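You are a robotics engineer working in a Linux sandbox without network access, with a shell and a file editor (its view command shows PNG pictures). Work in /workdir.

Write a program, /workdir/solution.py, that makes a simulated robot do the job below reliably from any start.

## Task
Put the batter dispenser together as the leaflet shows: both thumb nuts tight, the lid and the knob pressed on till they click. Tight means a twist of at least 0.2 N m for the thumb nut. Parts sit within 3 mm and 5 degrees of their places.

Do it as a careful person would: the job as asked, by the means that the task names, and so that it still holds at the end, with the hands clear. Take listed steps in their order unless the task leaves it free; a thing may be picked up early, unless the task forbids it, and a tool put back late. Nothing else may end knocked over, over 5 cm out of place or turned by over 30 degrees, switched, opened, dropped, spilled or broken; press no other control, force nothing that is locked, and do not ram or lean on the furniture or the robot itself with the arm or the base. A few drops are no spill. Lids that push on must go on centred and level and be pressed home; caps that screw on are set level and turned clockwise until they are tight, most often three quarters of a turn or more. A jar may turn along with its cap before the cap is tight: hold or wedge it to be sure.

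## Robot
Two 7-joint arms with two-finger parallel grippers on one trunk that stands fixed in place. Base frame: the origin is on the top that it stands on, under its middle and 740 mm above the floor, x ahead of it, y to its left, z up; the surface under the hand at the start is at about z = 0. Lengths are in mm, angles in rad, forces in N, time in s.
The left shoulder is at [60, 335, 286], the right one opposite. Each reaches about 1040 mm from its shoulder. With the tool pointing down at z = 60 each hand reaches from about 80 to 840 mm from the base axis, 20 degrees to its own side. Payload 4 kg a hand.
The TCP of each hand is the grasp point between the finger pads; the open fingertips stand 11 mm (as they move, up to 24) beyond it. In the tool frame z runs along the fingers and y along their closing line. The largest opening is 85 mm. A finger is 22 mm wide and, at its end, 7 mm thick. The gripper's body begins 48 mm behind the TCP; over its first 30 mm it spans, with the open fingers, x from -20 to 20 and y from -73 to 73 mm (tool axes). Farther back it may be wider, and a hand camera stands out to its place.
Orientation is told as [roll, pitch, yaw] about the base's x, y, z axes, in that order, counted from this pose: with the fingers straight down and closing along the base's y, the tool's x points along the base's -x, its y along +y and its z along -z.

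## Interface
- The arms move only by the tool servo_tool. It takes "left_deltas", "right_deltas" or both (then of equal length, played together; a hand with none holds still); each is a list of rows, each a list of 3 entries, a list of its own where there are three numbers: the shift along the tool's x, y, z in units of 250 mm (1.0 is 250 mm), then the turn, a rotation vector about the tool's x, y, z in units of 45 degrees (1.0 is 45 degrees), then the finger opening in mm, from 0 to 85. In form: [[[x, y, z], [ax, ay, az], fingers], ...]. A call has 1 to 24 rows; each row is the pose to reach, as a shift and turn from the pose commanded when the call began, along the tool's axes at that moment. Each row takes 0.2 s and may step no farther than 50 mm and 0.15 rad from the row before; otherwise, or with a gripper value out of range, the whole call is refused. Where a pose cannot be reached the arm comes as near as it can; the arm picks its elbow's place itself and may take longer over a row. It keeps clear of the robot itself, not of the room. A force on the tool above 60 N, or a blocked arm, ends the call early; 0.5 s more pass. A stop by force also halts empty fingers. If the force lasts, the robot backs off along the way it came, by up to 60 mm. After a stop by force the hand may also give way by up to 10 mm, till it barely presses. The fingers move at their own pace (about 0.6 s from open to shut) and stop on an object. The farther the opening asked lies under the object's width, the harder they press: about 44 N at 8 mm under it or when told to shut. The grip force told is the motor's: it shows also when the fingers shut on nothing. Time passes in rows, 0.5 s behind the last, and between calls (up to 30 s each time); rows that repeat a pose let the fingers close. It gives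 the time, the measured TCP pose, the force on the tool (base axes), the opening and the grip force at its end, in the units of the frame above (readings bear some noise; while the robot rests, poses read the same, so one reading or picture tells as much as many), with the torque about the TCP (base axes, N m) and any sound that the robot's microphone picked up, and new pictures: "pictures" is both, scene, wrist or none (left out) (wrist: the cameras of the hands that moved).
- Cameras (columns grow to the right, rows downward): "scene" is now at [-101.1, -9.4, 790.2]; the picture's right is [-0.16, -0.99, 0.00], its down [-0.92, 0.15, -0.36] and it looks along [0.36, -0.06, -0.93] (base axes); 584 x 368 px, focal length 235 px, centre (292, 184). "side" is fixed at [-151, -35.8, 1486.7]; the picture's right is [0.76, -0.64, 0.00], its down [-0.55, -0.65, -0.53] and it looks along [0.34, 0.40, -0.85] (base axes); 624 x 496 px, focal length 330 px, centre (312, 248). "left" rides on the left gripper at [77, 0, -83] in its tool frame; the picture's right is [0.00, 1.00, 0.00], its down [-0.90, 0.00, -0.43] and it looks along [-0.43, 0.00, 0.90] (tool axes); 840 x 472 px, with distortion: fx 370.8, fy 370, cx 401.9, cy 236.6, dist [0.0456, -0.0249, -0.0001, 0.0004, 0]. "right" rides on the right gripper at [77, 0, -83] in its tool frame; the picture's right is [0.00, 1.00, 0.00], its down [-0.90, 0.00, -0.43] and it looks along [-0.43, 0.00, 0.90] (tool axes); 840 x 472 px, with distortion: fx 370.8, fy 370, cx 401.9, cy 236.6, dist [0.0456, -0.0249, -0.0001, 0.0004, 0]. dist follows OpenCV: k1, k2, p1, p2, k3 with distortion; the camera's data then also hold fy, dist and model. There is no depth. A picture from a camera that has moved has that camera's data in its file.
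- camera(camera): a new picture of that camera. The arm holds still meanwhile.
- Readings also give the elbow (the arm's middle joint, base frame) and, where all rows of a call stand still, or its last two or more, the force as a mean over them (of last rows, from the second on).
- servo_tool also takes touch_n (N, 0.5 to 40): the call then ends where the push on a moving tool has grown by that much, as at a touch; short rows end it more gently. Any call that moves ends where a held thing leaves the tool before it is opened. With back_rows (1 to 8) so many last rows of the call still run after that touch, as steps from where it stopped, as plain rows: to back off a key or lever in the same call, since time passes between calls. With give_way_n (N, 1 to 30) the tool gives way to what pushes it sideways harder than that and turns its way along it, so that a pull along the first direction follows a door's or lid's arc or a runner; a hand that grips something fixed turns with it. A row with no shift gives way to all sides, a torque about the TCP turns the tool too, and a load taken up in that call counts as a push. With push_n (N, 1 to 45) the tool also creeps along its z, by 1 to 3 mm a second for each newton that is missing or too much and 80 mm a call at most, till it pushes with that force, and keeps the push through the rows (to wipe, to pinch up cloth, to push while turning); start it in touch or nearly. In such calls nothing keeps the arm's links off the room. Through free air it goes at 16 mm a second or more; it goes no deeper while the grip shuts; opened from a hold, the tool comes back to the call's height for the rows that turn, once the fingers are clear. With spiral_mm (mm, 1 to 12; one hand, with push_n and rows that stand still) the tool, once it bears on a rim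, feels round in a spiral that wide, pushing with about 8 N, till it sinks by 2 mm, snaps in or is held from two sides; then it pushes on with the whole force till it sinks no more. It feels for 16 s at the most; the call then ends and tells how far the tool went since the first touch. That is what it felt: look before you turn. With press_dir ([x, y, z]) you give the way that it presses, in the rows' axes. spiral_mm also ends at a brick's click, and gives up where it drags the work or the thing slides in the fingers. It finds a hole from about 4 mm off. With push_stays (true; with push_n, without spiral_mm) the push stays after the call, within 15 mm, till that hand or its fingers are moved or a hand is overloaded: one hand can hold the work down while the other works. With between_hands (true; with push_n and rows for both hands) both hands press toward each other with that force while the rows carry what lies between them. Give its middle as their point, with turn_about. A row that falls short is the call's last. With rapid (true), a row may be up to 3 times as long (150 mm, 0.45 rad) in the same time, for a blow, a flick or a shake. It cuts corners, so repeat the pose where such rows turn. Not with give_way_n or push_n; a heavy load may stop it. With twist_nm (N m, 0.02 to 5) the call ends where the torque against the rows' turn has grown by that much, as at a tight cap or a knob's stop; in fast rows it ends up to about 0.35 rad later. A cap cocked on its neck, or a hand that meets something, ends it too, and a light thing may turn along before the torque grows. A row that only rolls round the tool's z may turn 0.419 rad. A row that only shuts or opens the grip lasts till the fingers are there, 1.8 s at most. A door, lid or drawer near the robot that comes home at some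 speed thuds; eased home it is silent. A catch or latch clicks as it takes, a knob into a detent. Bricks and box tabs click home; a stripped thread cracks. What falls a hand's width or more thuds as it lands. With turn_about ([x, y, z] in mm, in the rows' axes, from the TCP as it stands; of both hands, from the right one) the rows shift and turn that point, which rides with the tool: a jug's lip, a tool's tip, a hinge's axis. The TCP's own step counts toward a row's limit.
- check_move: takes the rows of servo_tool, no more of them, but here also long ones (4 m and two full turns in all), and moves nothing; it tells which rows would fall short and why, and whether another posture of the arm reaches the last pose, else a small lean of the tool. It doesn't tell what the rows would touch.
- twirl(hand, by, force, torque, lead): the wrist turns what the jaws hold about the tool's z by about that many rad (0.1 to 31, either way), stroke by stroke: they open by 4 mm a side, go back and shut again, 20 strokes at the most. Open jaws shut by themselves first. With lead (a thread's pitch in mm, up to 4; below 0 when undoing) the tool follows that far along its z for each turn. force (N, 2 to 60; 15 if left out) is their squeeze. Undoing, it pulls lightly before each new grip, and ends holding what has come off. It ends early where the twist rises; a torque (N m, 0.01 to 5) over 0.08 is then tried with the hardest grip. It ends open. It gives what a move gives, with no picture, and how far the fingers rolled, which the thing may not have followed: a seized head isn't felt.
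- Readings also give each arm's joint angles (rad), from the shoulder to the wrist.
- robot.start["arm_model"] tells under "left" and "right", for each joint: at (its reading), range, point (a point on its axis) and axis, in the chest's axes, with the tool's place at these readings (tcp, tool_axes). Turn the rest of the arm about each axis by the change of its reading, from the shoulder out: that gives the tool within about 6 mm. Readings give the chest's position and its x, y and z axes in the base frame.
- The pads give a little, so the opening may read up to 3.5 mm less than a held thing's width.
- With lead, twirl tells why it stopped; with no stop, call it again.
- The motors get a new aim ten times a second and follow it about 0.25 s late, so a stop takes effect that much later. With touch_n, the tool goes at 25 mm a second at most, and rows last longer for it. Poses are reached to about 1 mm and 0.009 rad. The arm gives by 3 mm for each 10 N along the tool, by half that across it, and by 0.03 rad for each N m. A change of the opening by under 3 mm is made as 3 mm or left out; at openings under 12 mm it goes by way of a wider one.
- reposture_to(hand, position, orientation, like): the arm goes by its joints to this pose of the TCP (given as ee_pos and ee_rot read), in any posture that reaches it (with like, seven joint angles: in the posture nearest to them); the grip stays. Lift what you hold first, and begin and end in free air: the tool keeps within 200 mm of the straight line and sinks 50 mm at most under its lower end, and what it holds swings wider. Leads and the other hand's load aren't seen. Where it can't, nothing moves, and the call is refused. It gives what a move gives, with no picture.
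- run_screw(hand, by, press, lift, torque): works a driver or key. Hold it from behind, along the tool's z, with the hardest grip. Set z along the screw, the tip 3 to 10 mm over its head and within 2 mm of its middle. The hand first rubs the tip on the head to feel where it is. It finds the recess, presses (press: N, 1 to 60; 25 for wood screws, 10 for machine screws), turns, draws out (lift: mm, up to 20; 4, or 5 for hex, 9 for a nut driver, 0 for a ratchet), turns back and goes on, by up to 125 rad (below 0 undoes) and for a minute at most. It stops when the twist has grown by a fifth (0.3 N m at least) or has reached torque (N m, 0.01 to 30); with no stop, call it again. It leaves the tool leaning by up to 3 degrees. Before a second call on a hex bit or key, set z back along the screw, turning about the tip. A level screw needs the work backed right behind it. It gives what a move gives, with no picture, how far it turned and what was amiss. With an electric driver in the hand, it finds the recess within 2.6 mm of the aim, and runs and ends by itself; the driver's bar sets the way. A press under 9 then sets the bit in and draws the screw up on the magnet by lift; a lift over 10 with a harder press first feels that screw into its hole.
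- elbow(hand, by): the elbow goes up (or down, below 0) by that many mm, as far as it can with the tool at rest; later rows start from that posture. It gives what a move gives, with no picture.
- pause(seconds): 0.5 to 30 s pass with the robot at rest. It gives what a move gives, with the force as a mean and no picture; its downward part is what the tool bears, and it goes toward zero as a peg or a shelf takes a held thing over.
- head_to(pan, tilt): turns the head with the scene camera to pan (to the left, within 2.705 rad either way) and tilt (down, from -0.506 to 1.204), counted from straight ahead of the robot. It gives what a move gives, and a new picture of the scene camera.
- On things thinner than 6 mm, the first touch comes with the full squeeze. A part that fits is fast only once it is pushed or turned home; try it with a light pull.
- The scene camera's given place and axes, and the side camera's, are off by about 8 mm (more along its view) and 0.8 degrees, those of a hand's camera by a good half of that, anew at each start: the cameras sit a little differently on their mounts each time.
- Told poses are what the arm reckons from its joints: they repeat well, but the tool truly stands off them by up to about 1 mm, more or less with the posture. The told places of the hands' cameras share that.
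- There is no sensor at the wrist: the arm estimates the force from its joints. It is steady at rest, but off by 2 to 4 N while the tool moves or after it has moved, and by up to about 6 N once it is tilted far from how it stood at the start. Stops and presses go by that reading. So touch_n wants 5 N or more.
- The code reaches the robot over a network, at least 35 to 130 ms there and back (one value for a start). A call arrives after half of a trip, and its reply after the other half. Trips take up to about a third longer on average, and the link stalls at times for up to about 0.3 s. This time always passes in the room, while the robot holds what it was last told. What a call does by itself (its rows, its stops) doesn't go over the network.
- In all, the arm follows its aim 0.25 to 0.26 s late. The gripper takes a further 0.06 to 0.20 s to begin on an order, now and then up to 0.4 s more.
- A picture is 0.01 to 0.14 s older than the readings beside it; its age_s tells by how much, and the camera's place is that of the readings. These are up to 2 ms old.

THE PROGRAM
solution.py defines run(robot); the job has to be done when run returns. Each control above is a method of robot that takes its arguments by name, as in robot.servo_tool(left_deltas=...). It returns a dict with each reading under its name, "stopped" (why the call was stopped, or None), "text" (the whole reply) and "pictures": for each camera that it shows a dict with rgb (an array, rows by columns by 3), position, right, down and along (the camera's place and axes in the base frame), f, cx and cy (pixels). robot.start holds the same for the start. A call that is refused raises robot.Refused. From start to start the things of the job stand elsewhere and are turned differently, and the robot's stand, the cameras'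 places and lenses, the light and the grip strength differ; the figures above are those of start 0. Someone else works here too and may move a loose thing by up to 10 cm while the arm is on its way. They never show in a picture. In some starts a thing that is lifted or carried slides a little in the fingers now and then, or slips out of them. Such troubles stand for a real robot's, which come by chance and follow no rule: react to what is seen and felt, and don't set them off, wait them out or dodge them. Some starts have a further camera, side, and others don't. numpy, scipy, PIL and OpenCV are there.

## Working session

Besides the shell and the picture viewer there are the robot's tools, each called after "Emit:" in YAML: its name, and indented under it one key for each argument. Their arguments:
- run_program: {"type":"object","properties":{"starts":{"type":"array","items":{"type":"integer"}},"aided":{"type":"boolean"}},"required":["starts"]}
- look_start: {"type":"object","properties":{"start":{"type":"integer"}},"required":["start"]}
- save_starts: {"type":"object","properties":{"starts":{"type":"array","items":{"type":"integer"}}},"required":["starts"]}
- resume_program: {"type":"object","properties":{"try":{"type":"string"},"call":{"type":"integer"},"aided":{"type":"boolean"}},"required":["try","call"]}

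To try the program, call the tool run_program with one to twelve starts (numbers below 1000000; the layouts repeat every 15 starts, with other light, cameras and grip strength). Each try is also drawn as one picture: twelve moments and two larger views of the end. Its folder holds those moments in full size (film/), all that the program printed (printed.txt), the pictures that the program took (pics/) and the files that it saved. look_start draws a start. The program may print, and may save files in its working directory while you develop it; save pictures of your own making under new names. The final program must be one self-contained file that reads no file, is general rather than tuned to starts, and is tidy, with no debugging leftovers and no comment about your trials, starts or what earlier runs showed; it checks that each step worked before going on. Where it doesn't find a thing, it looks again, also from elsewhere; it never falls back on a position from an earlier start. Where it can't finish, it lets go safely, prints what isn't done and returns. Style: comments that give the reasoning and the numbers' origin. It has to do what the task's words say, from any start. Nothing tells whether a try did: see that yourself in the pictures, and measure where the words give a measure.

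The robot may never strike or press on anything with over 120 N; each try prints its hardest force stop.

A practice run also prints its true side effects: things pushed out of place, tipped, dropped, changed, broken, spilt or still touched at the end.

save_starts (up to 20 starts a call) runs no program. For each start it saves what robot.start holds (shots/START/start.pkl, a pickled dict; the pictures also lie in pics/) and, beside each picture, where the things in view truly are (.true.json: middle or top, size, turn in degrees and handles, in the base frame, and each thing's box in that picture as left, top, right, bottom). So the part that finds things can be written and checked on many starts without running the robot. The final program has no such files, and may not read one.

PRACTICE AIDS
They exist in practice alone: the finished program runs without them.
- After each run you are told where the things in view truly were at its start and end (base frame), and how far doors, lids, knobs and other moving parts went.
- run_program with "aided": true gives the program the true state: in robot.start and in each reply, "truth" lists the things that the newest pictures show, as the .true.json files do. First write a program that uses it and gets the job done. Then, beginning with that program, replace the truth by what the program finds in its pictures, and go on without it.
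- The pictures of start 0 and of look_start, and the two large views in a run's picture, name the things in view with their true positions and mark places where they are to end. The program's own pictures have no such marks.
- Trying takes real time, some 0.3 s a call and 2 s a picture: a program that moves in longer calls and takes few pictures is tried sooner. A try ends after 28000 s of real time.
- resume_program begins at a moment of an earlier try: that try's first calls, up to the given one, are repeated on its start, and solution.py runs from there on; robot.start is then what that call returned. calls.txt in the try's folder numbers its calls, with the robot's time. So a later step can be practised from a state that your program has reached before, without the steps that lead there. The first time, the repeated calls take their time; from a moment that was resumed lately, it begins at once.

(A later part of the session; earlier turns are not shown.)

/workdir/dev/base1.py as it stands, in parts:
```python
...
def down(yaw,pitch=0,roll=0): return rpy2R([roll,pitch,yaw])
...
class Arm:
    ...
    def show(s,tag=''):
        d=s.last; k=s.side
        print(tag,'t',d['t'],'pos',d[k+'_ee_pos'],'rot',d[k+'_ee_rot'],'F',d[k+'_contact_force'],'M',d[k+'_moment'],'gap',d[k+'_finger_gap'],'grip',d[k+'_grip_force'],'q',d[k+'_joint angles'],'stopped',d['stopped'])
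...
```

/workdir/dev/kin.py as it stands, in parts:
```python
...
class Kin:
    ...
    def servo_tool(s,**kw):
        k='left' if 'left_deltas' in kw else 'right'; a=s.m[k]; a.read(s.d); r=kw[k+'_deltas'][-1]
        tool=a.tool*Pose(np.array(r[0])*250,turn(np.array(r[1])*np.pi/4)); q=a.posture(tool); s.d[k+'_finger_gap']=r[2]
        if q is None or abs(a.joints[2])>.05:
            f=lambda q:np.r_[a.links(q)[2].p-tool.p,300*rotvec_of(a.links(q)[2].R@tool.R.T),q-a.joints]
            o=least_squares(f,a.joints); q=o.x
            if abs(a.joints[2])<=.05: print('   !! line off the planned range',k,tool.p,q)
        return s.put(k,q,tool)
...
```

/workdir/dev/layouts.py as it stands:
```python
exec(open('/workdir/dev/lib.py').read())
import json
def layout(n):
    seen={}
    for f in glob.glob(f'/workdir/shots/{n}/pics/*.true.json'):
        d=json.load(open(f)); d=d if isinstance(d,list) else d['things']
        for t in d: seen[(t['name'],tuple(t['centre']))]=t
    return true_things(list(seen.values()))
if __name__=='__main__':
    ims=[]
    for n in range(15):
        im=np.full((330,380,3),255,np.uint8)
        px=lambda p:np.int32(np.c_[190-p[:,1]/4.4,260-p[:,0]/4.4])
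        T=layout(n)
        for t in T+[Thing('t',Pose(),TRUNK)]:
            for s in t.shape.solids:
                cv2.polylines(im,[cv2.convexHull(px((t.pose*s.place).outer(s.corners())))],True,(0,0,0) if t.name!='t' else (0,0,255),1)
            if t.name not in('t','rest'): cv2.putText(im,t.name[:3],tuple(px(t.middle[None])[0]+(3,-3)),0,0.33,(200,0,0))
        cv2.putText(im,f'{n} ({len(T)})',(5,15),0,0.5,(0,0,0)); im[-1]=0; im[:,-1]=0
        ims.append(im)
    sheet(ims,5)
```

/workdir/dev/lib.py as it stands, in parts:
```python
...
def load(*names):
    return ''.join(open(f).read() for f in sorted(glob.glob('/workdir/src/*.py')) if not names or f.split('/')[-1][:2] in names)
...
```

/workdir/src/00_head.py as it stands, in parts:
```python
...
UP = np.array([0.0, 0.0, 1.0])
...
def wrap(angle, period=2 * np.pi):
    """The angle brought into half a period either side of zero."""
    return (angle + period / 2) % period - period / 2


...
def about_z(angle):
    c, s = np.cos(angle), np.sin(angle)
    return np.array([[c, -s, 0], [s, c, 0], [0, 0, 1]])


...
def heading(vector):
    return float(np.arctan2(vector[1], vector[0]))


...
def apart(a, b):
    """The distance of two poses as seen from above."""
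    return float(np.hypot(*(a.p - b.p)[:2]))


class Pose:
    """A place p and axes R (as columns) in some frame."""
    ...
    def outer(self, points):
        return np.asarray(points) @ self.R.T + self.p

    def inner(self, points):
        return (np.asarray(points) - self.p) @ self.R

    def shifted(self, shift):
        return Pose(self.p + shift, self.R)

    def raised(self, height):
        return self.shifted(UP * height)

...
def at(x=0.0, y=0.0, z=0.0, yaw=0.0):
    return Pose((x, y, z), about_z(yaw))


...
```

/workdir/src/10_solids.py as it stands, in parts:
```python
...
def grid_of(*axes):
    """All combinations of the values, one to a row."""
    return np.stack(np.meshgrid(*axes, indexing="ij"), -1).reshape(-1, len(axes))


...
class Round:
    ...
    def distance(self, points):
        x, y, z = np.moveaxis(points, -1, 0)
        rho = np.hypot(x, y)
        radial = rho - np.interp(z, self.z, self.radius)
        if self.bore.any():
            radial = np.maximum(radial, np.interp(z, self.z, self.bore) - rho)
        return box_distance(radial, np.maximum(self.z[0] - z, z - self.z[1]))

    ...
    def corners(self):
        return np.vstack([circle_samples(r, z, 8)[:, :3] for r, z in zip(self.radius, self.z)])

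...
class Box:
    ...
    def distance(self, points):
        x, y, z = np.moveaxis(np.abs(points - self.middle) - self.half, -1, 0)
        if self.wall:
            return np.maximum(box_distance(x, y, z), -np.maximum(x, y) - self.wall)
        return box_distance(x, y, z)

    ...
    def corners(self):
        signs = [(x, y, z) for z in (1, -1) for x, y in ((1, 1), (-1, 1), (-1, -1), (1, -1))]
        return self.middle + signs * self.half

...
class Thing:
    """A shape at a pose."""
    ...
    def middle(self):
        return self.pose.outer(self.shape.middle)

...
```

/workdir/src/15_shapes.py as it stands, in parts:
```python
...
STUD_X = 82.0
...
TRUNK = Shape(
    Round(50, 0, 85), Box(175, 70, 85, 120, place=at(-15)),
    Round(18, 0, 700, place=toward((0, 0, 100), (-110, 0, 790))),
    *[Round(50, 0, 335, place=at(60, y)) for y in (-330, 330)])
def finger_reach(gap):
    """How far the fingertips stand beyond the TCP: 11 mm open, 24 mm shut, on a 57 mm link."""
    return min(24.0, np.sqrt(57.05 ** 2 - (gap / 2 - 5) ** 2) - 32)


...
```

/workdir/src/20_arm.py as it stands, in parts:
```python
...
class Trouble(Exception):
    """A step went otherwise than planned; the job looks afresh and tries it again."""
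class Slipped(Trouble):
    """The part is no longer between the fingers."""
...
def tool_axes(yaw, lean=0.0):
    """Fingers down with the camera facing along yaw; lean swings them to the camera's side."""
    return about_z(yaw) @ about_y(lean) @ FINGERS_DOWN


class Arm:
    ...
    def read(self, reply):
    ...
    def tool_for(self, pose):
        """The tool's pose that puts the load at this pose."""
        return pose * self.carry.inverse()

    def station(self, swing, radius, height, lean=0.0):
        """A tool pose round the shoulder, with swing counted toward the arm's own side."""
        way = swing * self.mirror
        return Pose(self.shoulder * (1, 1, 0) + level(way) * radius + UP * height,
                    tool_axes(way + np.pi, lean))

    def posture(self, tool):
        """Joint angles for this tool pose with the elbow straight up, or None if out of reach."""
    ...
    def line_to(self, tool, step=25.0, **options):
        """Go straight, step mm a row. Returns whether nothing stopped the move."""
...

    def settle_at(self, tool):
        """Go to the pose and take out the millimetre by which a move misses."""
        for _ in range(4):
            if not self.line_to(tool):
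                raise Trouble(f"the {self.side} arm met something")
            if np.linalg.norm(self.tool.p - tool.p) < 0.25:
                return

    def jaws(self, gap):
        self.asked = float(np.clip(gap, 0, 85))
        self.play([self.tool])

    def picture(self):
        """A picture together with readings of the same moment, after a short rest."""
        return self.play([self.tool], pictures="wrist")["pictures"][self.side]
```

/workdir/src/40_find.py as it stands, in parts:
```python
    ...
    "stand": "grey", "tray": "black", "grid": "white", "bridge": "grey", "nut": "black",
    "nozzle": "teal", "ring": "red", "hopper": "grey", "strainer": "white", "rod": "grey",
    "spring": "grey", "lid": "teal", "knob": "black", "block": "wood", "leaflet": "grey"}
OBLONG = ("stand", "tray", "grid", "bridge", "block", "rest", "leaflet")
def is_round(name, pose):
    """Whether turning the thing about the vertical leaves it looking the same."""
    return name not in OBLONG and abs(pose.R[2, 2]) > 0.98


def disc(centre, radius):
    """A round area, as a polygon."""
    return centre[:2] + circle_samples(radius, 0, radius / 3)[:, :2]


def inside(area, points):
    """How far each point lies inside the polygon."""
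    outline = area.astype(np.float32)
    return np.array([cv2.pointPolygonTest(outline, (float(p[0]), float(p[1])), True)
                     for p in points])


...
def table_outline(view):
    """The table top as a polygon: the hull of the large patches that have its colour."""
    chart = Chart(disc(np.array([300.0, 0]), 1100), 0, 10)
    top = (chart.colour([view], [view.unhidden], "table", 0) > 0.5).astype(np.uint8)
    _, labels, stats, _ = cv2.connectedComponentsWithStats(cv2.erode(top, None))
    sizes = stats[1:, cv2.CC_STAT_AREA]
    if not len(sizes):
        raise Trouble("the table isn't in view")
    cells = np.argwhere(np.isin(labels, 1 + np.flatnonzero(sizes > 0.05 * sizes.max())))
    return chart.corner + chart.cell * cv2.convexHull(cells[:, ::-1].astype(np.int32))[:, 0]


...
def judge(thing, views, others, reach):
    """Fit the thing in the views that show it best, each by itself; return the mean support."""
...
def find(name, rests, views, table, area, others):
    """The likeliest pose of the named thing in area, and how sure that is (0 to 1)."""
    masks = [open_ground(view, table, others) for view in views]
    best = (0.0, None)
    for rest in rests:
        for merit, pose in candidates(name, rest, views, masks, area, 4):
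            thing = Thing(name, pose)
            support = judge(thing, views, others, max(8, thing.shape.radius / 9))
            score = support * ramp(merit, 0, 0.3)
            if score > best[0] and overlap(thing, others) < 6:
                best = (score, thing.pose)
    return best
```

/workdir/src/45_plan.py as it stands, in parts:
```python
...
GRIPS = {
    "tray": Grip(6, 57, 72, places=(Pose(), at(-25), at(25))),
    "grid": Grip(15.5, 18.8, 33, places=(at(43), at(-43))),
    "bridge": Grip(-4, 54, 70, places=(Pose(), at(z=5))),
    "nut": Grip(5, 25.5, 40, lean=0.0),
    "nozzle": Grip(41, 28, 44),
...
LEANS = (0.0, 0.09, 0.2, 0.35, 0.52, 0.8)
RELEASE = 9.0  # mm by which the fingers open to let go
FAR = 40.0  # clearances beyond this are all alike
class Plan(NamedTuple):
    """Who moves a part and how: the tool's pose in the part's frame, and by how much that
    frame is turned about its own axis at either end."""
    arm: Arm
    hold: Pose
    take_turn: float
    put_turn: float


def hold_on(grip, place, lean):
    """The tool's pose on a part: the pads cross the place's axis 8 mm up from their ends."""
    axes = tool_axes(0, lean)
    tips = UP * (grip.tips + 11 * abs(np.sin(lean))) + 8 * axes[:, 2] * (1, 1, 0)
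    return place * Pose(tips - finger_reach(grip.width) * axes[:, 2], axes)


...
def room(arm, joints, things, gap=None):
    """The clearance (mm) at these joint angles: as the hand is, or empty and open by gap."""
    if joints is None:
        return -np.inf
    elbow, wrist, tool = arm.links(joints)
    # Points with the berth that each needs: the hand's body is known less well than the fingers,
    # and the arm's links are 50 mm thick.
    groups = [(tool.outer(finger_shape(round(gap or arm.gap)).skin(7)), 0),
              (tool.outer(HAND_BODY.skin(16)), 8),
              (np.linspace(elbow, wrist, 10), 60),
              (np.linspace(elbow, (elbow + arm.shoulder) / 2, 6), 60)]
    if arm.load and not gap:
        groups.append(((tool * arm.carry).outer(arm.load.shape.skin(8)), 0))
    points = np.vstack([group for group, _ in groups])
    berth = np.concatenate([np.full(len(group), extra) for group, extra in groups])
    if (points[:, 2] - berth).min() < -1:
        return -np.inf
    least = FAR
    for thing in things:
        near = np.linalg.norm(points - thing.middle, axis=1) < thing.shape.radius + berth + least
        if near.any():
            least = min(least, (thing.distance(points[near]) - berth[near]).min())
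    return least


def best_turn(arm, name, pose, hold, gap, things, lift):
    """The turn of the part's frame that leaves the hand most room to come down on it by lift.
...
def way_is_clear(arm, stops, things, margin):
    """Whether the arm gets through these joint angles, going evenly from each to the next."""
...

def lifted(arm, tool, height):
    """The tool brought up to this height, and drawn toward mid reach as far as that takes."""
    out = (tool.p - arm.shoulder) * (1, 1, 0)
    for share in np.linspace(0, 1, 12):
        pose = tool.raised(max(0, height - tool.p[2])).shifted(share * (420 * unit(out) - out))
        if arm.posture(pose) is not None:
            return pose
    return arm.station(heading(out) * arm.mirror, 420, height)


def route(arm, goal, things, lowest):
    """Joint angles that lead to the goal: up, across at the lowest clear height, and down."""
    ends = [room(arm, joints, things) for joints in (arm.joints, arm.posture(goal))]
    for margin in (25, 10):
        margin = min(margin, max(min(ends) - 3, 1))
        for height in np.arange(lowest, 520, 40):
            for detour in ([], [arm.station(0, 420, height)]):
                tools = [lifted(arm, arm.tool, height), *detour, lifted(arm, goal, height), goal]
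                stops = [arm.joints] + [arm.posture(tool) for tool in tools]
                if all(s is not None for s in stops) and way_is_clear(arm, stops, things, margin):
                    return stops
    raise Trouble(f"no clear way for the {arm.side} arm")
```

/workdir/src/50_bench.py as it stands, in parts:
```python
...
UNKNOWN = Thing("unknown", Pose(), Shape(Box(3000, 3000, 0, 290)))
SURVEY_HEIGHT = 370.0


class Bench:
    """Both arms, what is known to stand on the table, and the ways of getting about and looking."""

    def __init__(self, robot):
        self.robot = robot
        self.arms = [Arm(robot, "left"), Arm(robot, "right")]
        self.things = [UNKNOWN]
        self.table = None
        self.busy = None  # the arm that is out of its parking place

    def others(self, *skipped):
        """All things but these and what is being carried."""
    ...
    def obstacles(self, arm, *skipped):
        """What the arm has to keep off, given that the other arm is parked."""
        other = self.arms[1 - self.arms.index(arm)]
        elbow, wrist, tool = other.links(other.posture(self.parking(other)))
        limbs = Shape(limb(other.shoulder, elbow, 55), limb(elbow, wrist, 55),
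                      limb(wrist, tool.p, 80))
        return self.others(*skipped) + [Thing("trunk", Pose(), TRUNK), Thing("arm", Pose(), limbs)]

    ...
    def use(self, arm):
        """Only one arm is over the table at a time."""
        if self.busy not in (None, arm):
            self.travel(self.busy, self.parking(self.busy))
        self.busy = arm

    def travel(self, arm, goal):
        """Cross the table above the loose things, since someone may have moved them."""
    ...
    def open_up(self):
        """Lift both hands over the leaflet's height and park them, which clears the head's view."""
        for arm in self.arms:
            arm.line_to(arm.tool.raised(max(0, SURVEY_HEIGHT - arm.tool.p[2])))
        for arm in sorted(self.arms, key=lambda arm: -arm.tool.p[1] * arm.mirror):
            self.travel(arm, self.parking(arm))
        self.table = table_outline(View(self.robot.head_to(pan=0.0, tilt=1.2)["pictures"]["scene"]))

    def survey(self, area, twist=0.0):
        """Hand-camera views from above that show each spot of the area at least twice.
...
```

View /workdir/pics/m.png

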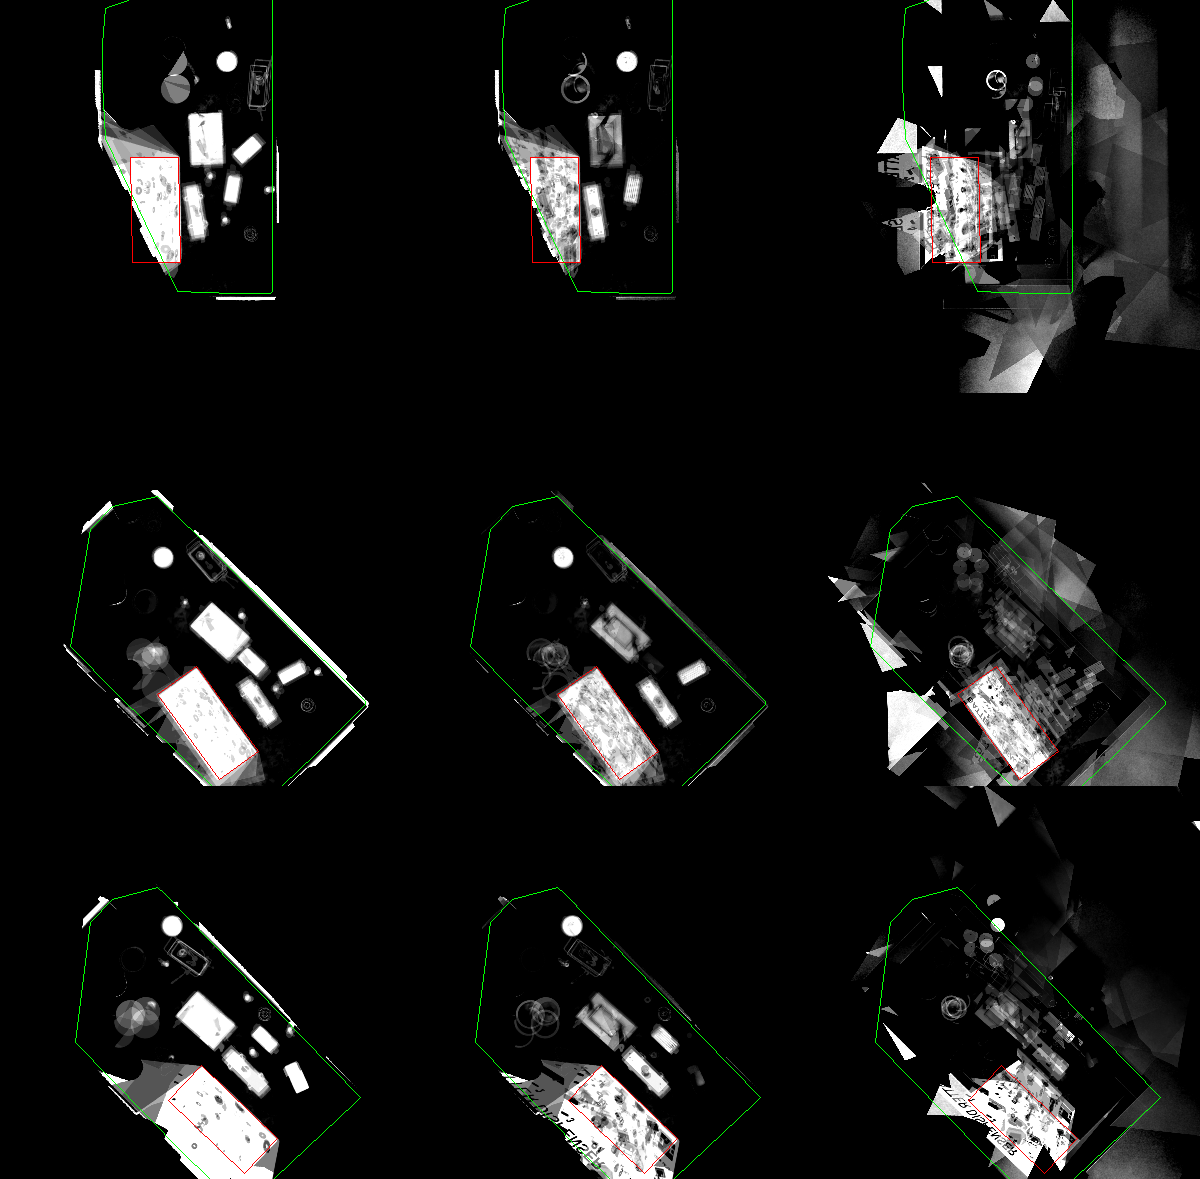

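```bash
cd /workdir && python - <<'E'
def sub(f,a,b):
    s=open(f).read(); assert s.count(a)>=1,(f,a); open(f,'w').write(s.replace(a,b))
f='src/40_find.py'
sub(f,'''the hull of the large patches that have its colour''','''the rectangle round the large patches of its colour''')
sub(f,'''    return chart.corner + chart.cell * cv2.convexHull(cells[:, ::-1].astype(np.int32))[:, 0]
''','''    return chart.corner + chart.cell * cv2.boxPoints(cv2.minAreaRect(cells[:, ::-1].astype(np.int32)))
''')
sub(f,"masks, area, 4)","masks, area, 6)")
E
cat >> src/50_bench.py <<'E'

    def named(self, name):
        return [thing for thing in self.things if thing.name == name]

    def discover(self, name, views, area):
        """Add the named thing, as the views show it in area, to the known ones."""
        others = [thing for thing in self.others() if thing is not UNKNOWN]
        if name == "rod":
            # The rod is too thin to show from above; it stands in the block's narrow hole.
            rods = [Thing(name, block.pose * at(ROD_X)) for block in self.named("block")]
            sure, pose = max([(judge(rod, views, others, 8), rod.pose) for rod in rods], default=(0, None))
        else:
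            rest = at(z=14 if name == "bridge" else 0)
            sure, pose = find(name, [rest], views, self.table, area, others)
        if sure < SURE:
            return None
        self.things.append(Thing(name, pose))
        if name == "bridge":
            self.things.insert(0, Thing("rest", pose.raised(-14)))
        return self.things[-1]

    def take_stock(self):
        """Find everything. Large things come first: what they cover is left out for the rest."""
        missing = ["stand", "leaflet", "block", "hopper", "lid", "bridge", "strainer", "tray",
                   "grid", "nozzle", "ring", "knob", "nut", "nut", "rod", "spring"]
        views = []
        for twist in (0.0, 0.15, 0.07):
            views += self.survey(self.table, twist)
            missing = [name for name in missing if not self.discover(name, views, self.table)]
            known = [thing for thing in self.things if thing is not UNKNOWN]
            calibrate(self.arms, [thing for thing in known if thing.name in LANDMARKS], views,
                      known, (8, 8, 6, 6, 4, 4, 3, 2, 2))
            for thing in known:
                if thing.name not in LANDMARKS + ("rest",):
                    judge(thing, views, self.others(thing, UNKNOWN), 6)
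            if not missing:
                break
        if "leaflet" in missing or "stand" in missing:
            raise Trouble(f"not found: {', '.join(missing)}")
        self.things.remove(UNKNOWN)
        self.first_views = views

    def tune_camera(self, arm):
        """Find the camera's mount closely, from pictures of the stand with the hand rolled round.

        A roll leaves the arm's own errors as they are, so all disagreement is the mount's.
        """
        stand, views = self.named("stand")[0], []
        obstacles = self.obstacles(arm)
        way = heading(stand.pose.p - arm.shoulder) + np.pi
        self.use(arm)
        for roll, rise in ((-2.3, 0), (-0.8, 0), (0.8, 0), (2.3, 0), (1.6, 110), (-1.6, 110)):
            tools = [Pose(stand.pose.p + UP * (stand.top + 70 + rise + extra), tool_axes(way + roll))
                     for extra in (0, 50, 100)]
            tools = [tool for tool in tools if room(arm, arm.posture(tool), obstacles) > 20]
            if tools:
                self.travel(arm, tools[0])
                views.append(View(arm.picture(), arm))
        calibrate([arm], [thing for thing in self.things if thing.name in LANDMARKS and thing.loose],
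                  views, self.things, (6, 6, 4, 4, 3, 3, 2, 2, 2))
        self.tuned.append(arm)
E
python - <<'E'
def sub(f,a,b):
    s=open(f).read(); assert s.count(a)>=1,(f,a); open(f,'w').write(s.replace(a,b))
f='/workdir/src/50_bench.py'
sub(f,"SURVEY_HEIGHT = 370.0\n","""SURVEY_HEIGHT = 370.0
ROD_X = 45.0  # where the rod stands along its block
SURE = 0.42  # true fits find a support of 0.5 to 0.9, false ones mostly far less
# Things whose edges are crisp and whose heights are sure, to measure the cameras by.
LANDMARKS = ("stand", "block", "hopper", "lid", "bridge", "strainer", "tray", "grid", "ring")
""")
sub(f,"        self.first_views = views\n","")
sub(f,"out of its parking place\n","out of its parking place\n        self.tuned = []  # the arms whose cameras have been measured closely\n")
E
cat > src/60_job.py <<'E'


# ---------------------------------------------------------------- the job

class Step(NamedTuple):
    """One picture of the leaflet. Heights are of the part's bottom over the base's bottom."""
    part: str
    base: str  # what the part goes into or onto
    seat: float  # where it comes to rest
    entry: float  # where the two can first touch
    x: float = 0.0


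STEPS = (
    Step("tray", "stand", 15.7, 18.5),
    Step("grid", "tray", 4, 18),
    Step("bridge", "stand", 78, 94.6),
    Step("nut", "stand", 93.5, 94.6, -STUD_X),
    Step("nut", "stand", 93.5, 94.6, STUD_X),
    Step("nozzle", "bridge", -18, 8),
    Step("ring", "nozzle", 36, 60),
    Step("hopper", "nozzle", 44, 60),
    Step("strainer", "hopper", 50, 100),
    Step("rod", "strainer", -48, 28),
    Step("spring", "rod", 79.5, 144),
    Step("lid", "hopper", 93, 100),
    Step("knob", "rod", 132, 144),
)
TOUCH = 7.0  # N: safely above the 4 N by which the force reading errs in motion
NUT_HOME = 86.0  # a tight nut stands on the bridge
NUT_TWIST = 0.3  # N m: half as much again as the 0.2 that counts as tight
THREAD_PITCH = 1.25  # mm: a nut sinks 7.5 mm in six turns
# Where else to try when a part stands on the rim of its seat, in mm.
FEELERS = ((0, 0), (0, 0), (0.7, 0), (-0.7, 0), (0, 0.7), (0, -0.7), (1.4, 0), (-1.4, 0))


class Job(Bench):
    """Builds the dispenser, one step of the leaflet after the other."""

    def __init__(self, robot):
        super().__init__(robot)
        self.built = []

    def seat_of(self, step, height=None):
        base = self.named(step.base)[0]
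        return base.pose * at(step.x, 0, step.seat if height is None else height)

    def clear_height(self, step):
        """The height, counted as in the step, at which a part passes over all that is built."""
        top = max(thing.top for thing in self.built + self.named("stand"))
        return top + 15 - self.named(step.base)[0].pose.p[2]

    # -------- choosing

    def plan(self, part, seat, rise, most_lean):
        """The best way to carry the part to seat, coming down on that by rise; None if none."""
        grip, best = GRIPS[part.name], (-np.inf, None)
        lift = self.hover_height(part) + 30
        for lean in LEANS:
            for arm in self.arms if lean <= most_lean else ():
                things = self.obstacles(arm, part)
                for rank, place in enumerate(grip.places):
                    for hold in [hold_on(grip, place, sign * lean) for sign in (1, -1)[:1 + (lean > 0)]]:
                        take = best_turn(arm, part.name, part.pose, hold, grip.opening, things, lift)
                        if take[0] < 0:
                            continue
                        put = best_turn(arm, part.name, seat, hold, grip.width + RELEASE, things, rise)
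                        # Room at the part counts most, as the neighbours' places are less sure.
                        score = (min(take[0], 12) + 0.3 * (take[0] + put[0]) - 14 * lean - rank
                                 + 2 * (arm is self.busy))
                        if put[0] >= 0 and score > best[0]:
                            best = (score, Plan(arm, hold, take[1], put[1]))
            if best[0] > 19 - 14 * lean:
                break
        return best[1]

    @staticmethod
    def hover_height(part):
        """How far over its grip the hand has to be for the fingers to pass over the part."""
        return max(part.top - part.pose.p[2] - GRIPS[part.name].tips + 15, 35)

    def free_spots(self, part):
        """Bare spots on the table, those on the way from the part to the stand first."""
        stand = self.named("stand")[0]
        spots = grid_of(*[np.arange(low, high, 25.0)
                          for low, high in zip(self.table.min(0), self.table.max(0))], [5.0])
        berth = np.hypot(*part.shape.corners[:, :2].T).max() + 30
        free = inside(self.table, spots) > berth + 20
        for thing in self.others(part) + [Thing("trunk", Pose(), TRUNK)]:
            free &= thing.distance(spots) > berth
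        spots = [at(x, y, 0, part.pose.yaw) for x, y, _ in spots[free]]
        return sorted(spots, key=lambda spot: 2 * apart(spot, stand.pose) + apart(spot, part.pose))

    # -------- looking

    def look_round(self, arm, tool):
        """Pictures from either side of the pose, drawn back so that the camera looks straight
        down past the fingers and their load. Two sides also tell the height of what they show."""
        obstacles, views = self.obstacles(arm), []
        for side in (1, -1):
            options = [tool.shifted(about_z(tool.yaw) @ (back, side * across, rise))
                       for rise in (0, 30, 60) for back, across in ((45, 55), (10, 55), (45, 20))]
            for pose in options + [tool]:
                if room(arm, arm.posture(pose), obstacles) > (8 if pose is not tool else 0):
                    self.travel(arm, pose)
                    views.append(View(arm.picture(), arm))
                    break
        if not views:
            raise Trouble("no room to look")
        return views

    def still_there(self, thing, views):
        """Fit a thing that stands on the table. Returns False if it has been moved."""
        before, others = thing.pose, self.others(thing)
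        spin = 0 if is_round(thing.name, thing.pose) else 0.08
        support = fit(thing, views, others, (8, 8, 1, 0, 0, spin))
        if support < SURE:
            thing.pose = before
            self.things.remove(thing)
            raise Trouble(f"the {thing.name} isn't where it was")
        return apart(before, thing.pose) < 8

    def check_load(self, arm, view):
        """Measure how the part sits in the fingers."""
        part = arm.load
        support = fit(part, [view], [], (2, 1, 0.7, 0.004, 0.01, 0 if part.name not in OBLONG else 0.01),
                      arm.tool.R)
        if support < 0.3:
            raise Slipped("it isn't seen in the fingers")
        arm.hold(part)

    # -------- handling

    def take(self, part, plan):
        """Pick the part up. Returns False, with empty hands, if it has been moved meanwhile."""
        arm, grip = plan.arm, GRIPS[part.name]
        part.pose = part.pose * at(yaw=plan.take_turn)
        hover = self.hover_height(part)
        self.use(arm)
        arm.jaws(grip.opening)
        views = self.look_round(arm, (part.pose * plan.hold).raised(hover + 30))
        if not self.still_there(part, views):
            return False
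        self.travel(arm, (part.pose * plan.hold).raised(hover + 30))
        arm.settle_at((part.pose * plan.hold).raised(hover))
        if not self.still_there(part, views + [View(arm.picture(), arm)]):
            return False
        arm.settle_at((part.pose * plan.hold).raised(hover))
        arm.settle_at(part.pose * plan.hold, step=5, touch_n=10)
        arm.jaws(grip.ask)
        if abs(arm.gap - grip.width) > 3:
            raise Trouble(f"the fingers missed the {part.name}")
        # The fingers have drawn the part into their middle.
        part.pose = part.pose.shifted(arm.tool.R[:, 1] * (arm.tool.R[:, 1] @ (
            arm.tool.p - (part.pose * plan.hold).p)))
        arm.hold(part)
        arm.line_to(arm.tool.raised(45), step=10)
        self.check_load(arm, View(arm.picture(), arm))
        return True

    def let_go(self, arm):
        """Open the fingers and draw them off the part."""
        part, arm.load = arm.load, None
        arm.jaws(GRIPS[part.name].width + RELEASE)
        tips = arm.tool.outer((0, 0, 24))[2] - 8
        top = max([part.top] + [t.top for t in self.others() if apart(t.pose, part.pose) < 60])
        arm.line_to(arm.tool.raised(max(top + 12 - tips, 15)), step=10)

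    def put_down(self, arm, spot):
        """Stand the load on the table."""
        self.travel(arm, arm.tool_for(spot.raised(50)))
        self.check_load(arm, View(arm.picture(), arm))
        arm.settle_at(arm.tool_for(spot.raised(15)))
        arm.line_to(arm.tool_for(spot.raised(-2)), step=2, touch_n=TOUCH)
        part = arm.load
        self.let_go(arm)
        part.pose = spot

    def bring_nearer(self, part, step):
        """Move a part that no grip takes straight to its seat to a spot from which one does."""
        rise = self.clear_height(step) - step.seat
        for spot in self.free_spots(part)[:60:4]:
            start, part.pose = part.pose, spot
            onward = self.plan(part, self.seat_of(step), rise, 0.0)
            part.pose = start
            plan = onward and self.plan(part, spot, 50, LEANS[-1])
            if plan:
                if self.take(part, plan):
                    self.put_down(plan.arm, spot * at(yaw=plan.put_turn))
                return
        raise Trouble(f"no grip reaches the {part.name}")

    def fetch(self, step):
        """Get the step's part into a hand that can set it in. Returns the plan."""
        for _ in range(5):
            loose = [thing for thing in self.named(step.part) if thing.loose]
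            if not loose:
                self.hunt(step.part)
                continue
            part = min(loose, key=lambda thing: apart(thing.pose, self.seat_of(step)))
            rise = self.clear_height(step) - step.seat
            plan = self.plan(part, self.seat_of(step), rise, GRIPS[part.name].lean)
            if not plan:
                self.bring_nearer(part, step)
                continue
            if plan.arm not in self.tuned:
                self.tune_camera(plan.arm)
            if self.take(part, plan):
                return plan
        raise Trouble(f"the {step.part} couldn't be picked up")

    def hunt(self, name):
        views = self.survey(self.table, 0.1)
        if not self.discover(name, views, self.table):
            raise Trouble(f"the {name} isn't to be found")

    def sight_base(self, step, views):
        """Measure where the step's base stands."""
        base = self.named(step.base)[0]
        before = base.pose
        spin = 0.03 if base.name in OBLONG else 0
        tilt = 0.04 if base.name == "rod" else 0
        support = fit(base, views, self.others(base), (4, 4, 1, tilt, tilt, spin))
        if support < 0.3:
            base.pose = before
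            raise Trouble(f"the {base.name} isn't where it was")

    def set_in(self, step, plan):
        """Lower the held part into its seat, lined up by the pictures and checked by the depth."""
        arm, part = plan.arm, plan.arm.load

        def tool_at(height, feeler=(0, 0)):
            pose = self.seat_of(step, height) * at(yaw=plan.put_turn)
            return arm.tool_for(pose.shifted(about_z(arm.tool.yaw) @ (*feeler, 0)))

        def height():
            return self.seat_of(step, 0).inner(part.pose.p)[2]

        views = self.look_round(arm, tool_at(self.clear_height(step)))
        self.check_load(arm, views[-1])
        self.sight_base(step, views)
        self.travel(arm, tool_at(self.clear_height(step)))
        arm.settle_at(tool_at(self.clear_height(step)))
        for feeler in FEELERS:
            arm.settle_at(tool_at(step.entry + 5), step=5, touch_n=10)
            view = View(arm.picture(), arm)
            self.check_load(arm, view)
            self.sight_base(step, views + [view])
            arm.settle_at(tool_at(step.entry + 4, feeler))
            if arm.line_to(tool_at(step.entry - 4, feeler), step=1.5, touch_n=TOUCH):
                arm.line_to(tool_at(step.seat - 3), step=3, touch_n=TOUCH)
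            # The ring's rubber drags on the spigot, and the lid and the knob stand on their catches.
            slack = {"ring": 18, "lid": 4.5, "knob": 5}.get(part.name, 2)
            if height() < step.seat + slack:
                return
        raise Trouble(f"the {part.name} doesn't go in")

    def tighten(self, step, arm):
        """Run the nut down its stud till the twist tells that it is tight."""
        nut, carry, arm.load = arm.load, arm.carry, None
        for _ in range(8):
            arm.read(self.robot.twirl(hand=arm.side, by=31.0, force=15, torque=NUT_TWIST,
                                      lead=THREAD_PITCH))
            if arm.stopped:
                break
        arm.asked = arm.gap
        height = self.seat_of(step, 0).inner((arm.tool * carry).p)[2]
        nut.pose = self.seat_of(step, NUT_HOME)
        arm.hold(nut)
        if "torque asked" not in (arm.stopped or "") or height > NUT_HOME + 2.5:
            self.let_go(arm)
            raise Trouble("the nut didn't come tight")

    def press(self, arm):
        """Push the held part down, harder each time, till it clicks."""
        for _ in range(3):
            if "snap" in arm.text:
                return
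            arm.line_to(arm.tool.raised(-10), step=1.5, touch_n=11)
        if "snap" not in arm.text:
            raise Trouble(f"the {arm.load.name} didn't click")

    def push_ring_home(self, step, arm):
        """Push the ring down its spigot with the fingertips, which just pass the spigot."""
        gap = 31.0
        arm.jaws(gap)

        def tool_at(height):
            return Pose(self.seat_of(step, height + 8 + finger_reach(gap)).p, tool_axes(arm.tool.yaw))

        arm.settle_at(tool_at(step.entry + 2))
        arm.line_to(tool_at(step.seat - 3), step=2, touch_n=12)
        arm.line_to(tool_at(step.entry + 10), step=10)

    def check_seated(self, step, part, arm):
        """See that the part stands in its seat."""
        seat = self.seat_of(step, NUT_HOME if part.name == "nut" else None)
        part.pose = Pose(seat.p, seat.R @ about_z(wrap(part.pose.yaw - seat.yaw + np.pi / 2, np.pi) * 0))
        views = self.look_round(arm, arm.tool.raised(15))
        spin = 0.04 if part.name in OBLONG else 0
        support = fit(part, views, self.others(part), (3, 3, 3, 0.03, 0.03, spin))
        off = seat.inner(part.pose.p)
        if support < 0.3 or np.hypot(*off[:2]) > 3.5 or abs(off[2]) > 3:
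            raise Trouble(f"the {part.name} isn't seated")
        if part.name != "rod":
            part.pose = at(*part.pose.p[:2], seat.p[2], part.pose.yaw)

    def do(self, step):
        plan = self.fetch(step)
        arm, part = plan.arm, plan.arm.load
        self.set_in(step, plan)
        if part.name == "nut":
            self.tighten(step, arm)
        elif part.name in ("lid", "knob"):
            self.press(arm)
        self.let_go(arm)
        if part.name == "ring":
            self.push_ring_home(step, arm)
        self.check_seated(step, part, arm)
        part.loose = False
        self.built.append(part)
E
cat > /tmp/t4.py <<'E'
exec(open('/workdir/dev/lib.py').read()); exec(open('/workdir/dev/kin.py').read())
src=open('/workdir/dev/layouts.py').read().split('\n',1)[1].split("if __name__")[0]; exec(src)
View=lambda *a:None
def full_layout(n):
    T=layout(n); N=[t.name for t in T]; g=lambda k:T[N.index(k)]
    if 'rest' not in N: T.append(Thing('rest',g('bridge').pose.raised(-14)))
    if 'block' not in N: T.append(Thing('block',g('rod').pose*at(-45)))
    if 'leaflet' not in N: T.append(Thing('leaflet',at(172,52,0,np.radians(89))))
    if 'spring' not in N: T.append(Thing('spring',g('block').pose*at(-30,-80)))
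    return T
class Dry(Job):
    def still_there(s,t,v): return True
    def check_load(s,a,v): pass
    def sight_base(s,a,v): pass
    def tighten(s,a,b): pass
    def press(s,a): pass
    def take(s,part,plan):
        s.note.append('%s:%s%s'%(part.name,plan.arm.side[0],round(np.degrees(np.arccos(-plan.hold.R[2,2]))) or '')); s.robot.width=GRIPS[part.name].width
        return super().take(part,plan)
    def let_go(s,a): s.robot.width=0; super().let_go(a)
def fit(*a,**k): return 1
def calibrate(*a): pass
class K2(Kin):
    width=0
    def servo_tool(s,**kw):
        d=super().servo_tool(**kw); k='left' if 'left_deltas' in kw else 'right'
        if not s.d[k+'_finger_gap']>s.width: d[k+'_finger_gap']=s.d[k+'_finger_gap']=s.width
        return d
for n in map(int,sys.argv[1:]):
    r=K2(n); b=Dry(r); b.note=[]; t=time.time()
    table_outline=lambda v:disc(np.array([380,0.]),600)
    b.open_up(); b.things=full_layout(n)
    for st in STEPS:
        try: b.do(st)
        except Trouble as e:
            b.note.append('FAIL %s %s'%(st.part,e)); break
    print(n,' '.join(b.note),r.swings,round(r.path),'%.0fs'%(time.time()-t),flush=True)
E
(OMP_NUM_THREADS=1 python /tmp/t4.py 0 1 2 3 4 5 6 7 > /tmp/a.txt 2>&1 & OMP_NUM_THREADS=1 python /tmp/t4.py 8 9 10 11 12 13 14 > /tmp/b.txt 2>&1; wait); cat /tmp/a.txt /tmp/b.txt | cut -c1-260
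```

```text
Traceback (most recent call last):
  File "/tmp/t4.py", line 34, in <module>
    try: b.do(st)
         ~~~~^^^^
  File "<string>", line 1462, in do
  File "<string>", line 1361, in fetch
  File "/tmp/t4.py", line 19, in take
    return super().take(part,plan)
           ~~~~~~~~~~~~^^^^^^^^^^^
  File "<string>", line 1302, in take
TypeError: Arm.settle_at() got an unexpected keyword argument 'step'
Traceback (most recent call last):
  File "/tmp/t4.py", line 34, in <module>
    try: b.do(st)
         ~~~~^^^^
  File "<string>", line 1462, in do
  File "<string>", line 1361, in fetch
  File "/tmp/t4.py", line 19, in take
    return super().take(part,plan)
           ~~~~~~~~~~~~^^^^^^^^^^^
  File "<string>", line 1302, in take
TypeError: Arm.settle_at() got an unexpected keyword argument 'step'
```

```bash
cd /workdir && cat > dev/sub.py <<'E'
def sub(f,a,b):
    import glob
    f=glob.glob(f'/workdir/src/{f}*')[0] if f[0].isdigit() else f
    s=open(f).read(); assert s.count(a)>=1,(f,a); open(f,'w').write(s.replace(a,b))
def between(f,a,b,new):
    "replace from marker a up to (not including) marker b"
    import glob
    f=glob.glob(f'/workdir/src/{f}*')[0] if f[0].isdigit() else f
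    s=open(f).read(); i=s.index(a); j=s.index(b,i) if b else len(s); open(f,'w').write(s[:i]+new+s[j:])
E
python - <<'E'
exec(open('/workdir/dev/sub.py').read())
sub('20','def settle_at(self, tool):','def settle_at(self, tool, **options):')
sub('20','if not self.line_to(tool):','if not self.line_to(tool, **options):')
sub('60','''        part.pose = Pose(seat.p, seat.R @ about_z(wrap(part.pose.yaw - seat.yaw + np.pi / 2, np.pi) * 0))
''','''        part.pose = seat
''')
E
cp /tmp/t4.py dev/dry.py; cat > dev/dry.sh <<'E'
cd /workdir; (OMP_NUM_THREADS=1 python dev/dry.py 0 1 2 3 4 5 6 7 > /tmp/a.txt 2>&1 & OMP_NUM_THREADS=1 python dev/dry.py 8 9 10 11 12 13 14 > /tmp/b.txt 2>&1; wait); cat /tmp/a.txt /tmp/b.txt | cut -c1-260
E
sh dev/dry.sh
```

```text
0 tray:l grid:l bridge:l nut:l nut:l nozzle:r ring:r hopper:r strainer:l rod:l spring:l lid:l5 knob:l 194 28572 9s
1 tray:l grid:l bridge:l nut:l nut:l11 nut:l nozzle:l FAIL nozzle no clear way for the left arm 84 10956 5s
2 tray:l grid:l bridge:l nut:l nut:l nozzle:l ring:l hopper:l strainer:l5 FAIL strainer no clear way for the left arm 122 15652 9s
3 tray:l grid:l bridge:l nut:l nut:l5 nut:l nozzle:l11 ring:l5 hopper:l strainer:l FAIL strainer no clear way for the left arm 129 17501 9s
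4 tray:l grid:l bridge:l nut:l nut:l nozzle:l FAIL nozzle no clear way for the left arm 85 11189 5s
5 tray:l grid:l bridge:l nut:l nut:l nozzle:l ring:l hopper:r strainer:l rod:l spring:l lid:l knob:l 193 28665 8s
6 tray:l grid:l bridge:l nut:l nut:l nozzle:l11 ring:l hopper:r strainer:l FAIL strainer no clear way for the left arm 136 19907 7s
7 tray:l grid:l bridge:l nut:l nut:l nozzle:l ring:l hopper:l strainer:l FAIL strainer no clear way for the left arm 121 14893 6s
8 tray:l grid:l bridge:l nut:l nut:l nozzle:r11 FAIL nozzle no clear way for the right arm 95 13475 5s
9 tray:l grid:l5 bridge:l nut:l nut:l nozzle:l ring:l hopper:l strainer:l rod:l spring:l lid:l knob:l 181 24759 8s
10 tray:r grid:r bridge:r nut:r nut:r nozzle:r ring:r hopper:r strainer:r rod:r spring:r lid:r knob:r 184 24223 7s
11 tray:l grid:l bridge:l nut:l nut:l nozzle:l ring:l hopper:l strainer:l rod:l spring:l lid:r knob:l 197 27569 8s
12 tray:r11 grid:l bridge:l nut:l nut:l nozzle:l ring:l hopper:l strainer:l rod:l spring:l lid:r knob:l 196 29410 9s
13 tray:l grid:l bridge:l nut:l nut:l nozzle:l ring:l hopper:r strainer:l rod:l spring:l lid:l5 knob:l11 190 27862 8s
14 tray:l grid:l bridge:l nut:l nut:l nozzle:l ring:l hopper:l strainer:l rod:l spring:l30 FAIL spring no clear way for the left arm 149 19342 8s
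```

```bash
cd /workdir && cat > /tmp/t5.py <<'E'
sys_argv=__import__('sys').argv
s=open('/workdir/dev/dry.py').read()
s=s.replace("for n in map(int","""_route=route
def route(arm,goal,things,lowest):
    try: return _route(arm,goal,things,lowest)
    except Trouble:
        q=arm.posture(goal)
        print(arm.side,arm.load and arm.load.name,arm.tool.p,arm.joints,'->',goal.p,q,lowest)
        for j in (arm.joints,q): print([(t.name,round(room(arm,j,[t]))) for t in things if room(arm,j,[t])<39])
        raise
for n in map(int""")
exec(s)
E
python /tmp/t5.py 1 2 8 14 | cut -c1-220
```

```text
left None [358.01 174.57 167.5 ] [ 0.48  0.26  0.    2.07 -0.    0.81  0.08] -> [ 165. -260.  130.] [ 1.39  0.84  0.    1.15  0.    1.15 -0.36] 183.0
[]
[('trunk', 9), ('arm', 15)]
1 tray:l grid:l bridge:l nut:l nut:l11 nut:l nozzle:l FAIL nozzle no clear way for the left arm 84 10956 5s
left None [383.46 159.73 260.  ] [0.48 0.19 0.   1.81 0.   1.15 0.2 ] -> [ 174.76 -321.22  102.89] [ 1.38  1.12  0.    0.64 -0.03  1.47 -0.36] 183.0
[('hopper', 32)]
[('trunk', 6), ('arm', 8)]
2 tray:l grid:l bridge:l nut:l nut:l nozzle:l ring:l hopper:l strainer:l5 FAIL strainer no clear way for the left arm 122 15652 8s
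right nozzle [ 96.11 214.34 111.71] [ 1.39  0.74  0.    1.45 -0.24  0.96 -1.46] -> [447.43 171.36 185.71] [0.98 1.04 0.   0.57 0.14 1.68 0.77] 225.7069605069355
[('trunk', 16), ('arm', 12)]
[]
8 tray:l grid:l bridge:l nut:l nut:l nozzle:r11 FAIL nozzle no clear way for the right arm 95 13475 5s
left spring [93.26 36.23 85.29] [ 0.93  0.5   0.    2.36 -0.94  0.64 -0.48] -> [329.41 147.89 305.29] [ 0.57  0.44  0.    1.43 -0.02  1.79 -0.05] 149.8933418285447
[('trunk', 6)]
[]
14 tray:l grid:l bridge:l nut:l nut:l nozzle:l ring:l hopper:l strainer:l rod:l spring:l30 FAIL spring no clear way for the left arm 149 19342 8s
```

```bash
cd /workdir && python - <<'E'
exec(open('/workdir/dev/sub.py').read())
sub('45','''    least = FAR
    for thing in things:
        near = np.linalg.norm(points - thing.middle, axis=1) < thing.shape.radius + berth + least
        if near.any():
            least = min(least, (thing.distance(points[near]) - berth[near]).min())
    return least
''','''    least = FAR
    for thing in things:
        near = np.linalg.norm(points - thing.middle, axis=1) < thing.shape.radius + berth + least
        if near.any():
            # The robot's own parts are only roughly measured, so room to them counts half.
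            weight = 0.5 if thing.name == "robot" else 1.0
            least = min(least, weight * (thing.distance(points[near]) - berth[near]).min())
    return least
''')
sub('50','''[Thing("trunk", Pose(), TRUNK), Thing("arm", Pose(), limbs)]''','''[BODY, Thing("robot", Pose(), limbs)]''')
sub('50','''[Thing("trunk", Pose(), TRUNK)]''','[BODY]')
sub('60','''[Thing("trunk", Pose(), TRUNK)]''','[BODY]')
sub('50','SURVEY_HEIGHT = 370.0\n','BODY = Thing("robot", Pose(), TRUNK)\nSURVEY_HEIGHT = 370.0\n')
between('45','def route(',None,'''def route(arm, goal, things, lowest):
    """Joint angles that lead to the goal: up, across at the lowest clear height, and down."""
    ends = min(room(arm, joints, things) for joints in (arm.joints, arm.posture(goal)))
    for margin in (min(25, ends - 3), min(10, ends / 2), min(1, ends - 1)):
        for height in np.arange(lowest, 520, 40) if margin > min(0, ends - 2) else ():
            for draw in (0, 0.3, 1):
                tools = [lifted(arm, arm.tool, height, draw), lifted(arm, goal, height, draw), goal]
                stops = [arm.joints] + [arm.posture(tool) for tool in tools]
                if all(s is not None for s in stops) and way_is_clear(arm, stops, things, margin):
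                    return stops
    raise Trouble(f"no clear way for the {arm.side} arm")
''')
between('45','def lifted(','def route(','''def lifted(arm, tool, height, draw):
    """The tool brought up to this height, and drawn toward a spot well ahead of the shoulder:
    by the share draw, or as far as it takes to be in reach."""
    tool = tool.raised(max(0, height - tool.p[2]))
    ahead = arm.station(-0.3, 420, tool.p[2])
    for share in np.linspace(draw, 1, 16):
        pose = tool.shifted(share * (ahead.p - tool.p))
        if arm.posture(pose) is not None:
            return pose
    return ahead


''')
sub('45','''    put_turn: float
''','''    put_turn: float
    score: float
''')
sub('60','''                            best = (score, Plan(arm, hold, take[1], put[1]))
            if best[0] > 19 - 14 * lean:
                break
        return best[1]''','''                            best = (score, Plan(arm, hold, take[1], put[1], take[0]))
            if best[0] > 22 - 14 * lean:
                break
        return best[1]''')
sub('dev/dry.py',"s.note.append('%s:%s%s'%(part.name,plan.arm.side[0],round(np.degrees(np.arccos(-plan.hold.R[2,2]))) or ''))","s.note.append('%s:%s%s%s'%(part.name[:3],plan.arm.side[0],round(np.degrees(np.arccos(-plan.hold.R[2,2]))) or '','(%d)'%plan.score if plan.score<12 else ''))")
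E
sh dev/dry.sh
```

```text
0 tra:l gri:l bri:l nut:l nut:l noz:r rin:r hop:r str:l rod:l spr:l lid:l20 kno:l 197 28248 10s
1 tra:l gri:l bri:l nut:l nut:l11 nut:l noz:l11 rin:l5 hop:r str:l rod:l spr:l lid:l20 kno:l 198 28335 11s
2 tra:l gri:l bri:l nut:l nut:l noz:l rin:l hop:l str:l20 str:l rod:l spr:l lid:l20 kno:l11 194 26179 11s
3 tra:l gri:l bri:l nut:l nut:l5 nut:l noz:l11 rin:l5 hop:l str:l(9) rod:l spr:l lid:r20 kno:l 201 29051 14s
4 tra:l gri:l bri:l nut:l nut:l noz:l(10) rin:l hop:l str:l rod:l spr:l lid:l kno:l 183 24760 9s
5 tra:l gri:l bri:l nut:l nut:l noz:l rin:l hop:r str:l rod:l spr:l lid:l kno:l 193 27665 9s
6 tra:l gri:l bri:l nut:l nut:l noz:l20 rin:l hop:r str:l(9) rod:l spr:l lid:l kno:l 193 28065 12s
7 tra:l gri:l bri:l nut:l nut:l noz:l rin:l hop:l str:l(9) rod:l spr:l lid:r kno:l20 195 27031 9s
8 tra:l gri:l bri:l nut:l nut:l noz:l30 rin:l hop:r str:l(5) rod:l spr:l lid:l kno:l 192 26680 11s
9 tra:l gri:l5 bri:l nut:l nut:l noz:l rin:l hop:l str:l rod:l spr:l lid:l11 kno:l 186 25295 10s
10 tra:r gri:r bri:r nut:r nut:r noz:r rin:r hop:r str:r rod:r spr:r lid:r kno:r(11) 184 24194 7s
11 tra:l gri:l bri:l nut:l nut:l noz:l rin:l hop:l str:l rod:l spr:l11 lid:r kno:l 198 27373 10s
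12 tra:r11 gri:l bri:l nut:l(8) nut:l noz:l rin:l hop:l str:l(11) rod:l spr:l lid:r kno:l 199 28678 9s
13 tra:l gri:l bri:l nut:l nut:l noz:l rin:l hop:r str:l rod:l spr:l lid:l20 kno:l11 194 26970 10s
14 tra:l gri:l bri:l nut:l(3) nut:l noz:l rin:l hop:l str:l rod:l spr:l20(4) lid:l kno:l5 182 24390 10s
```

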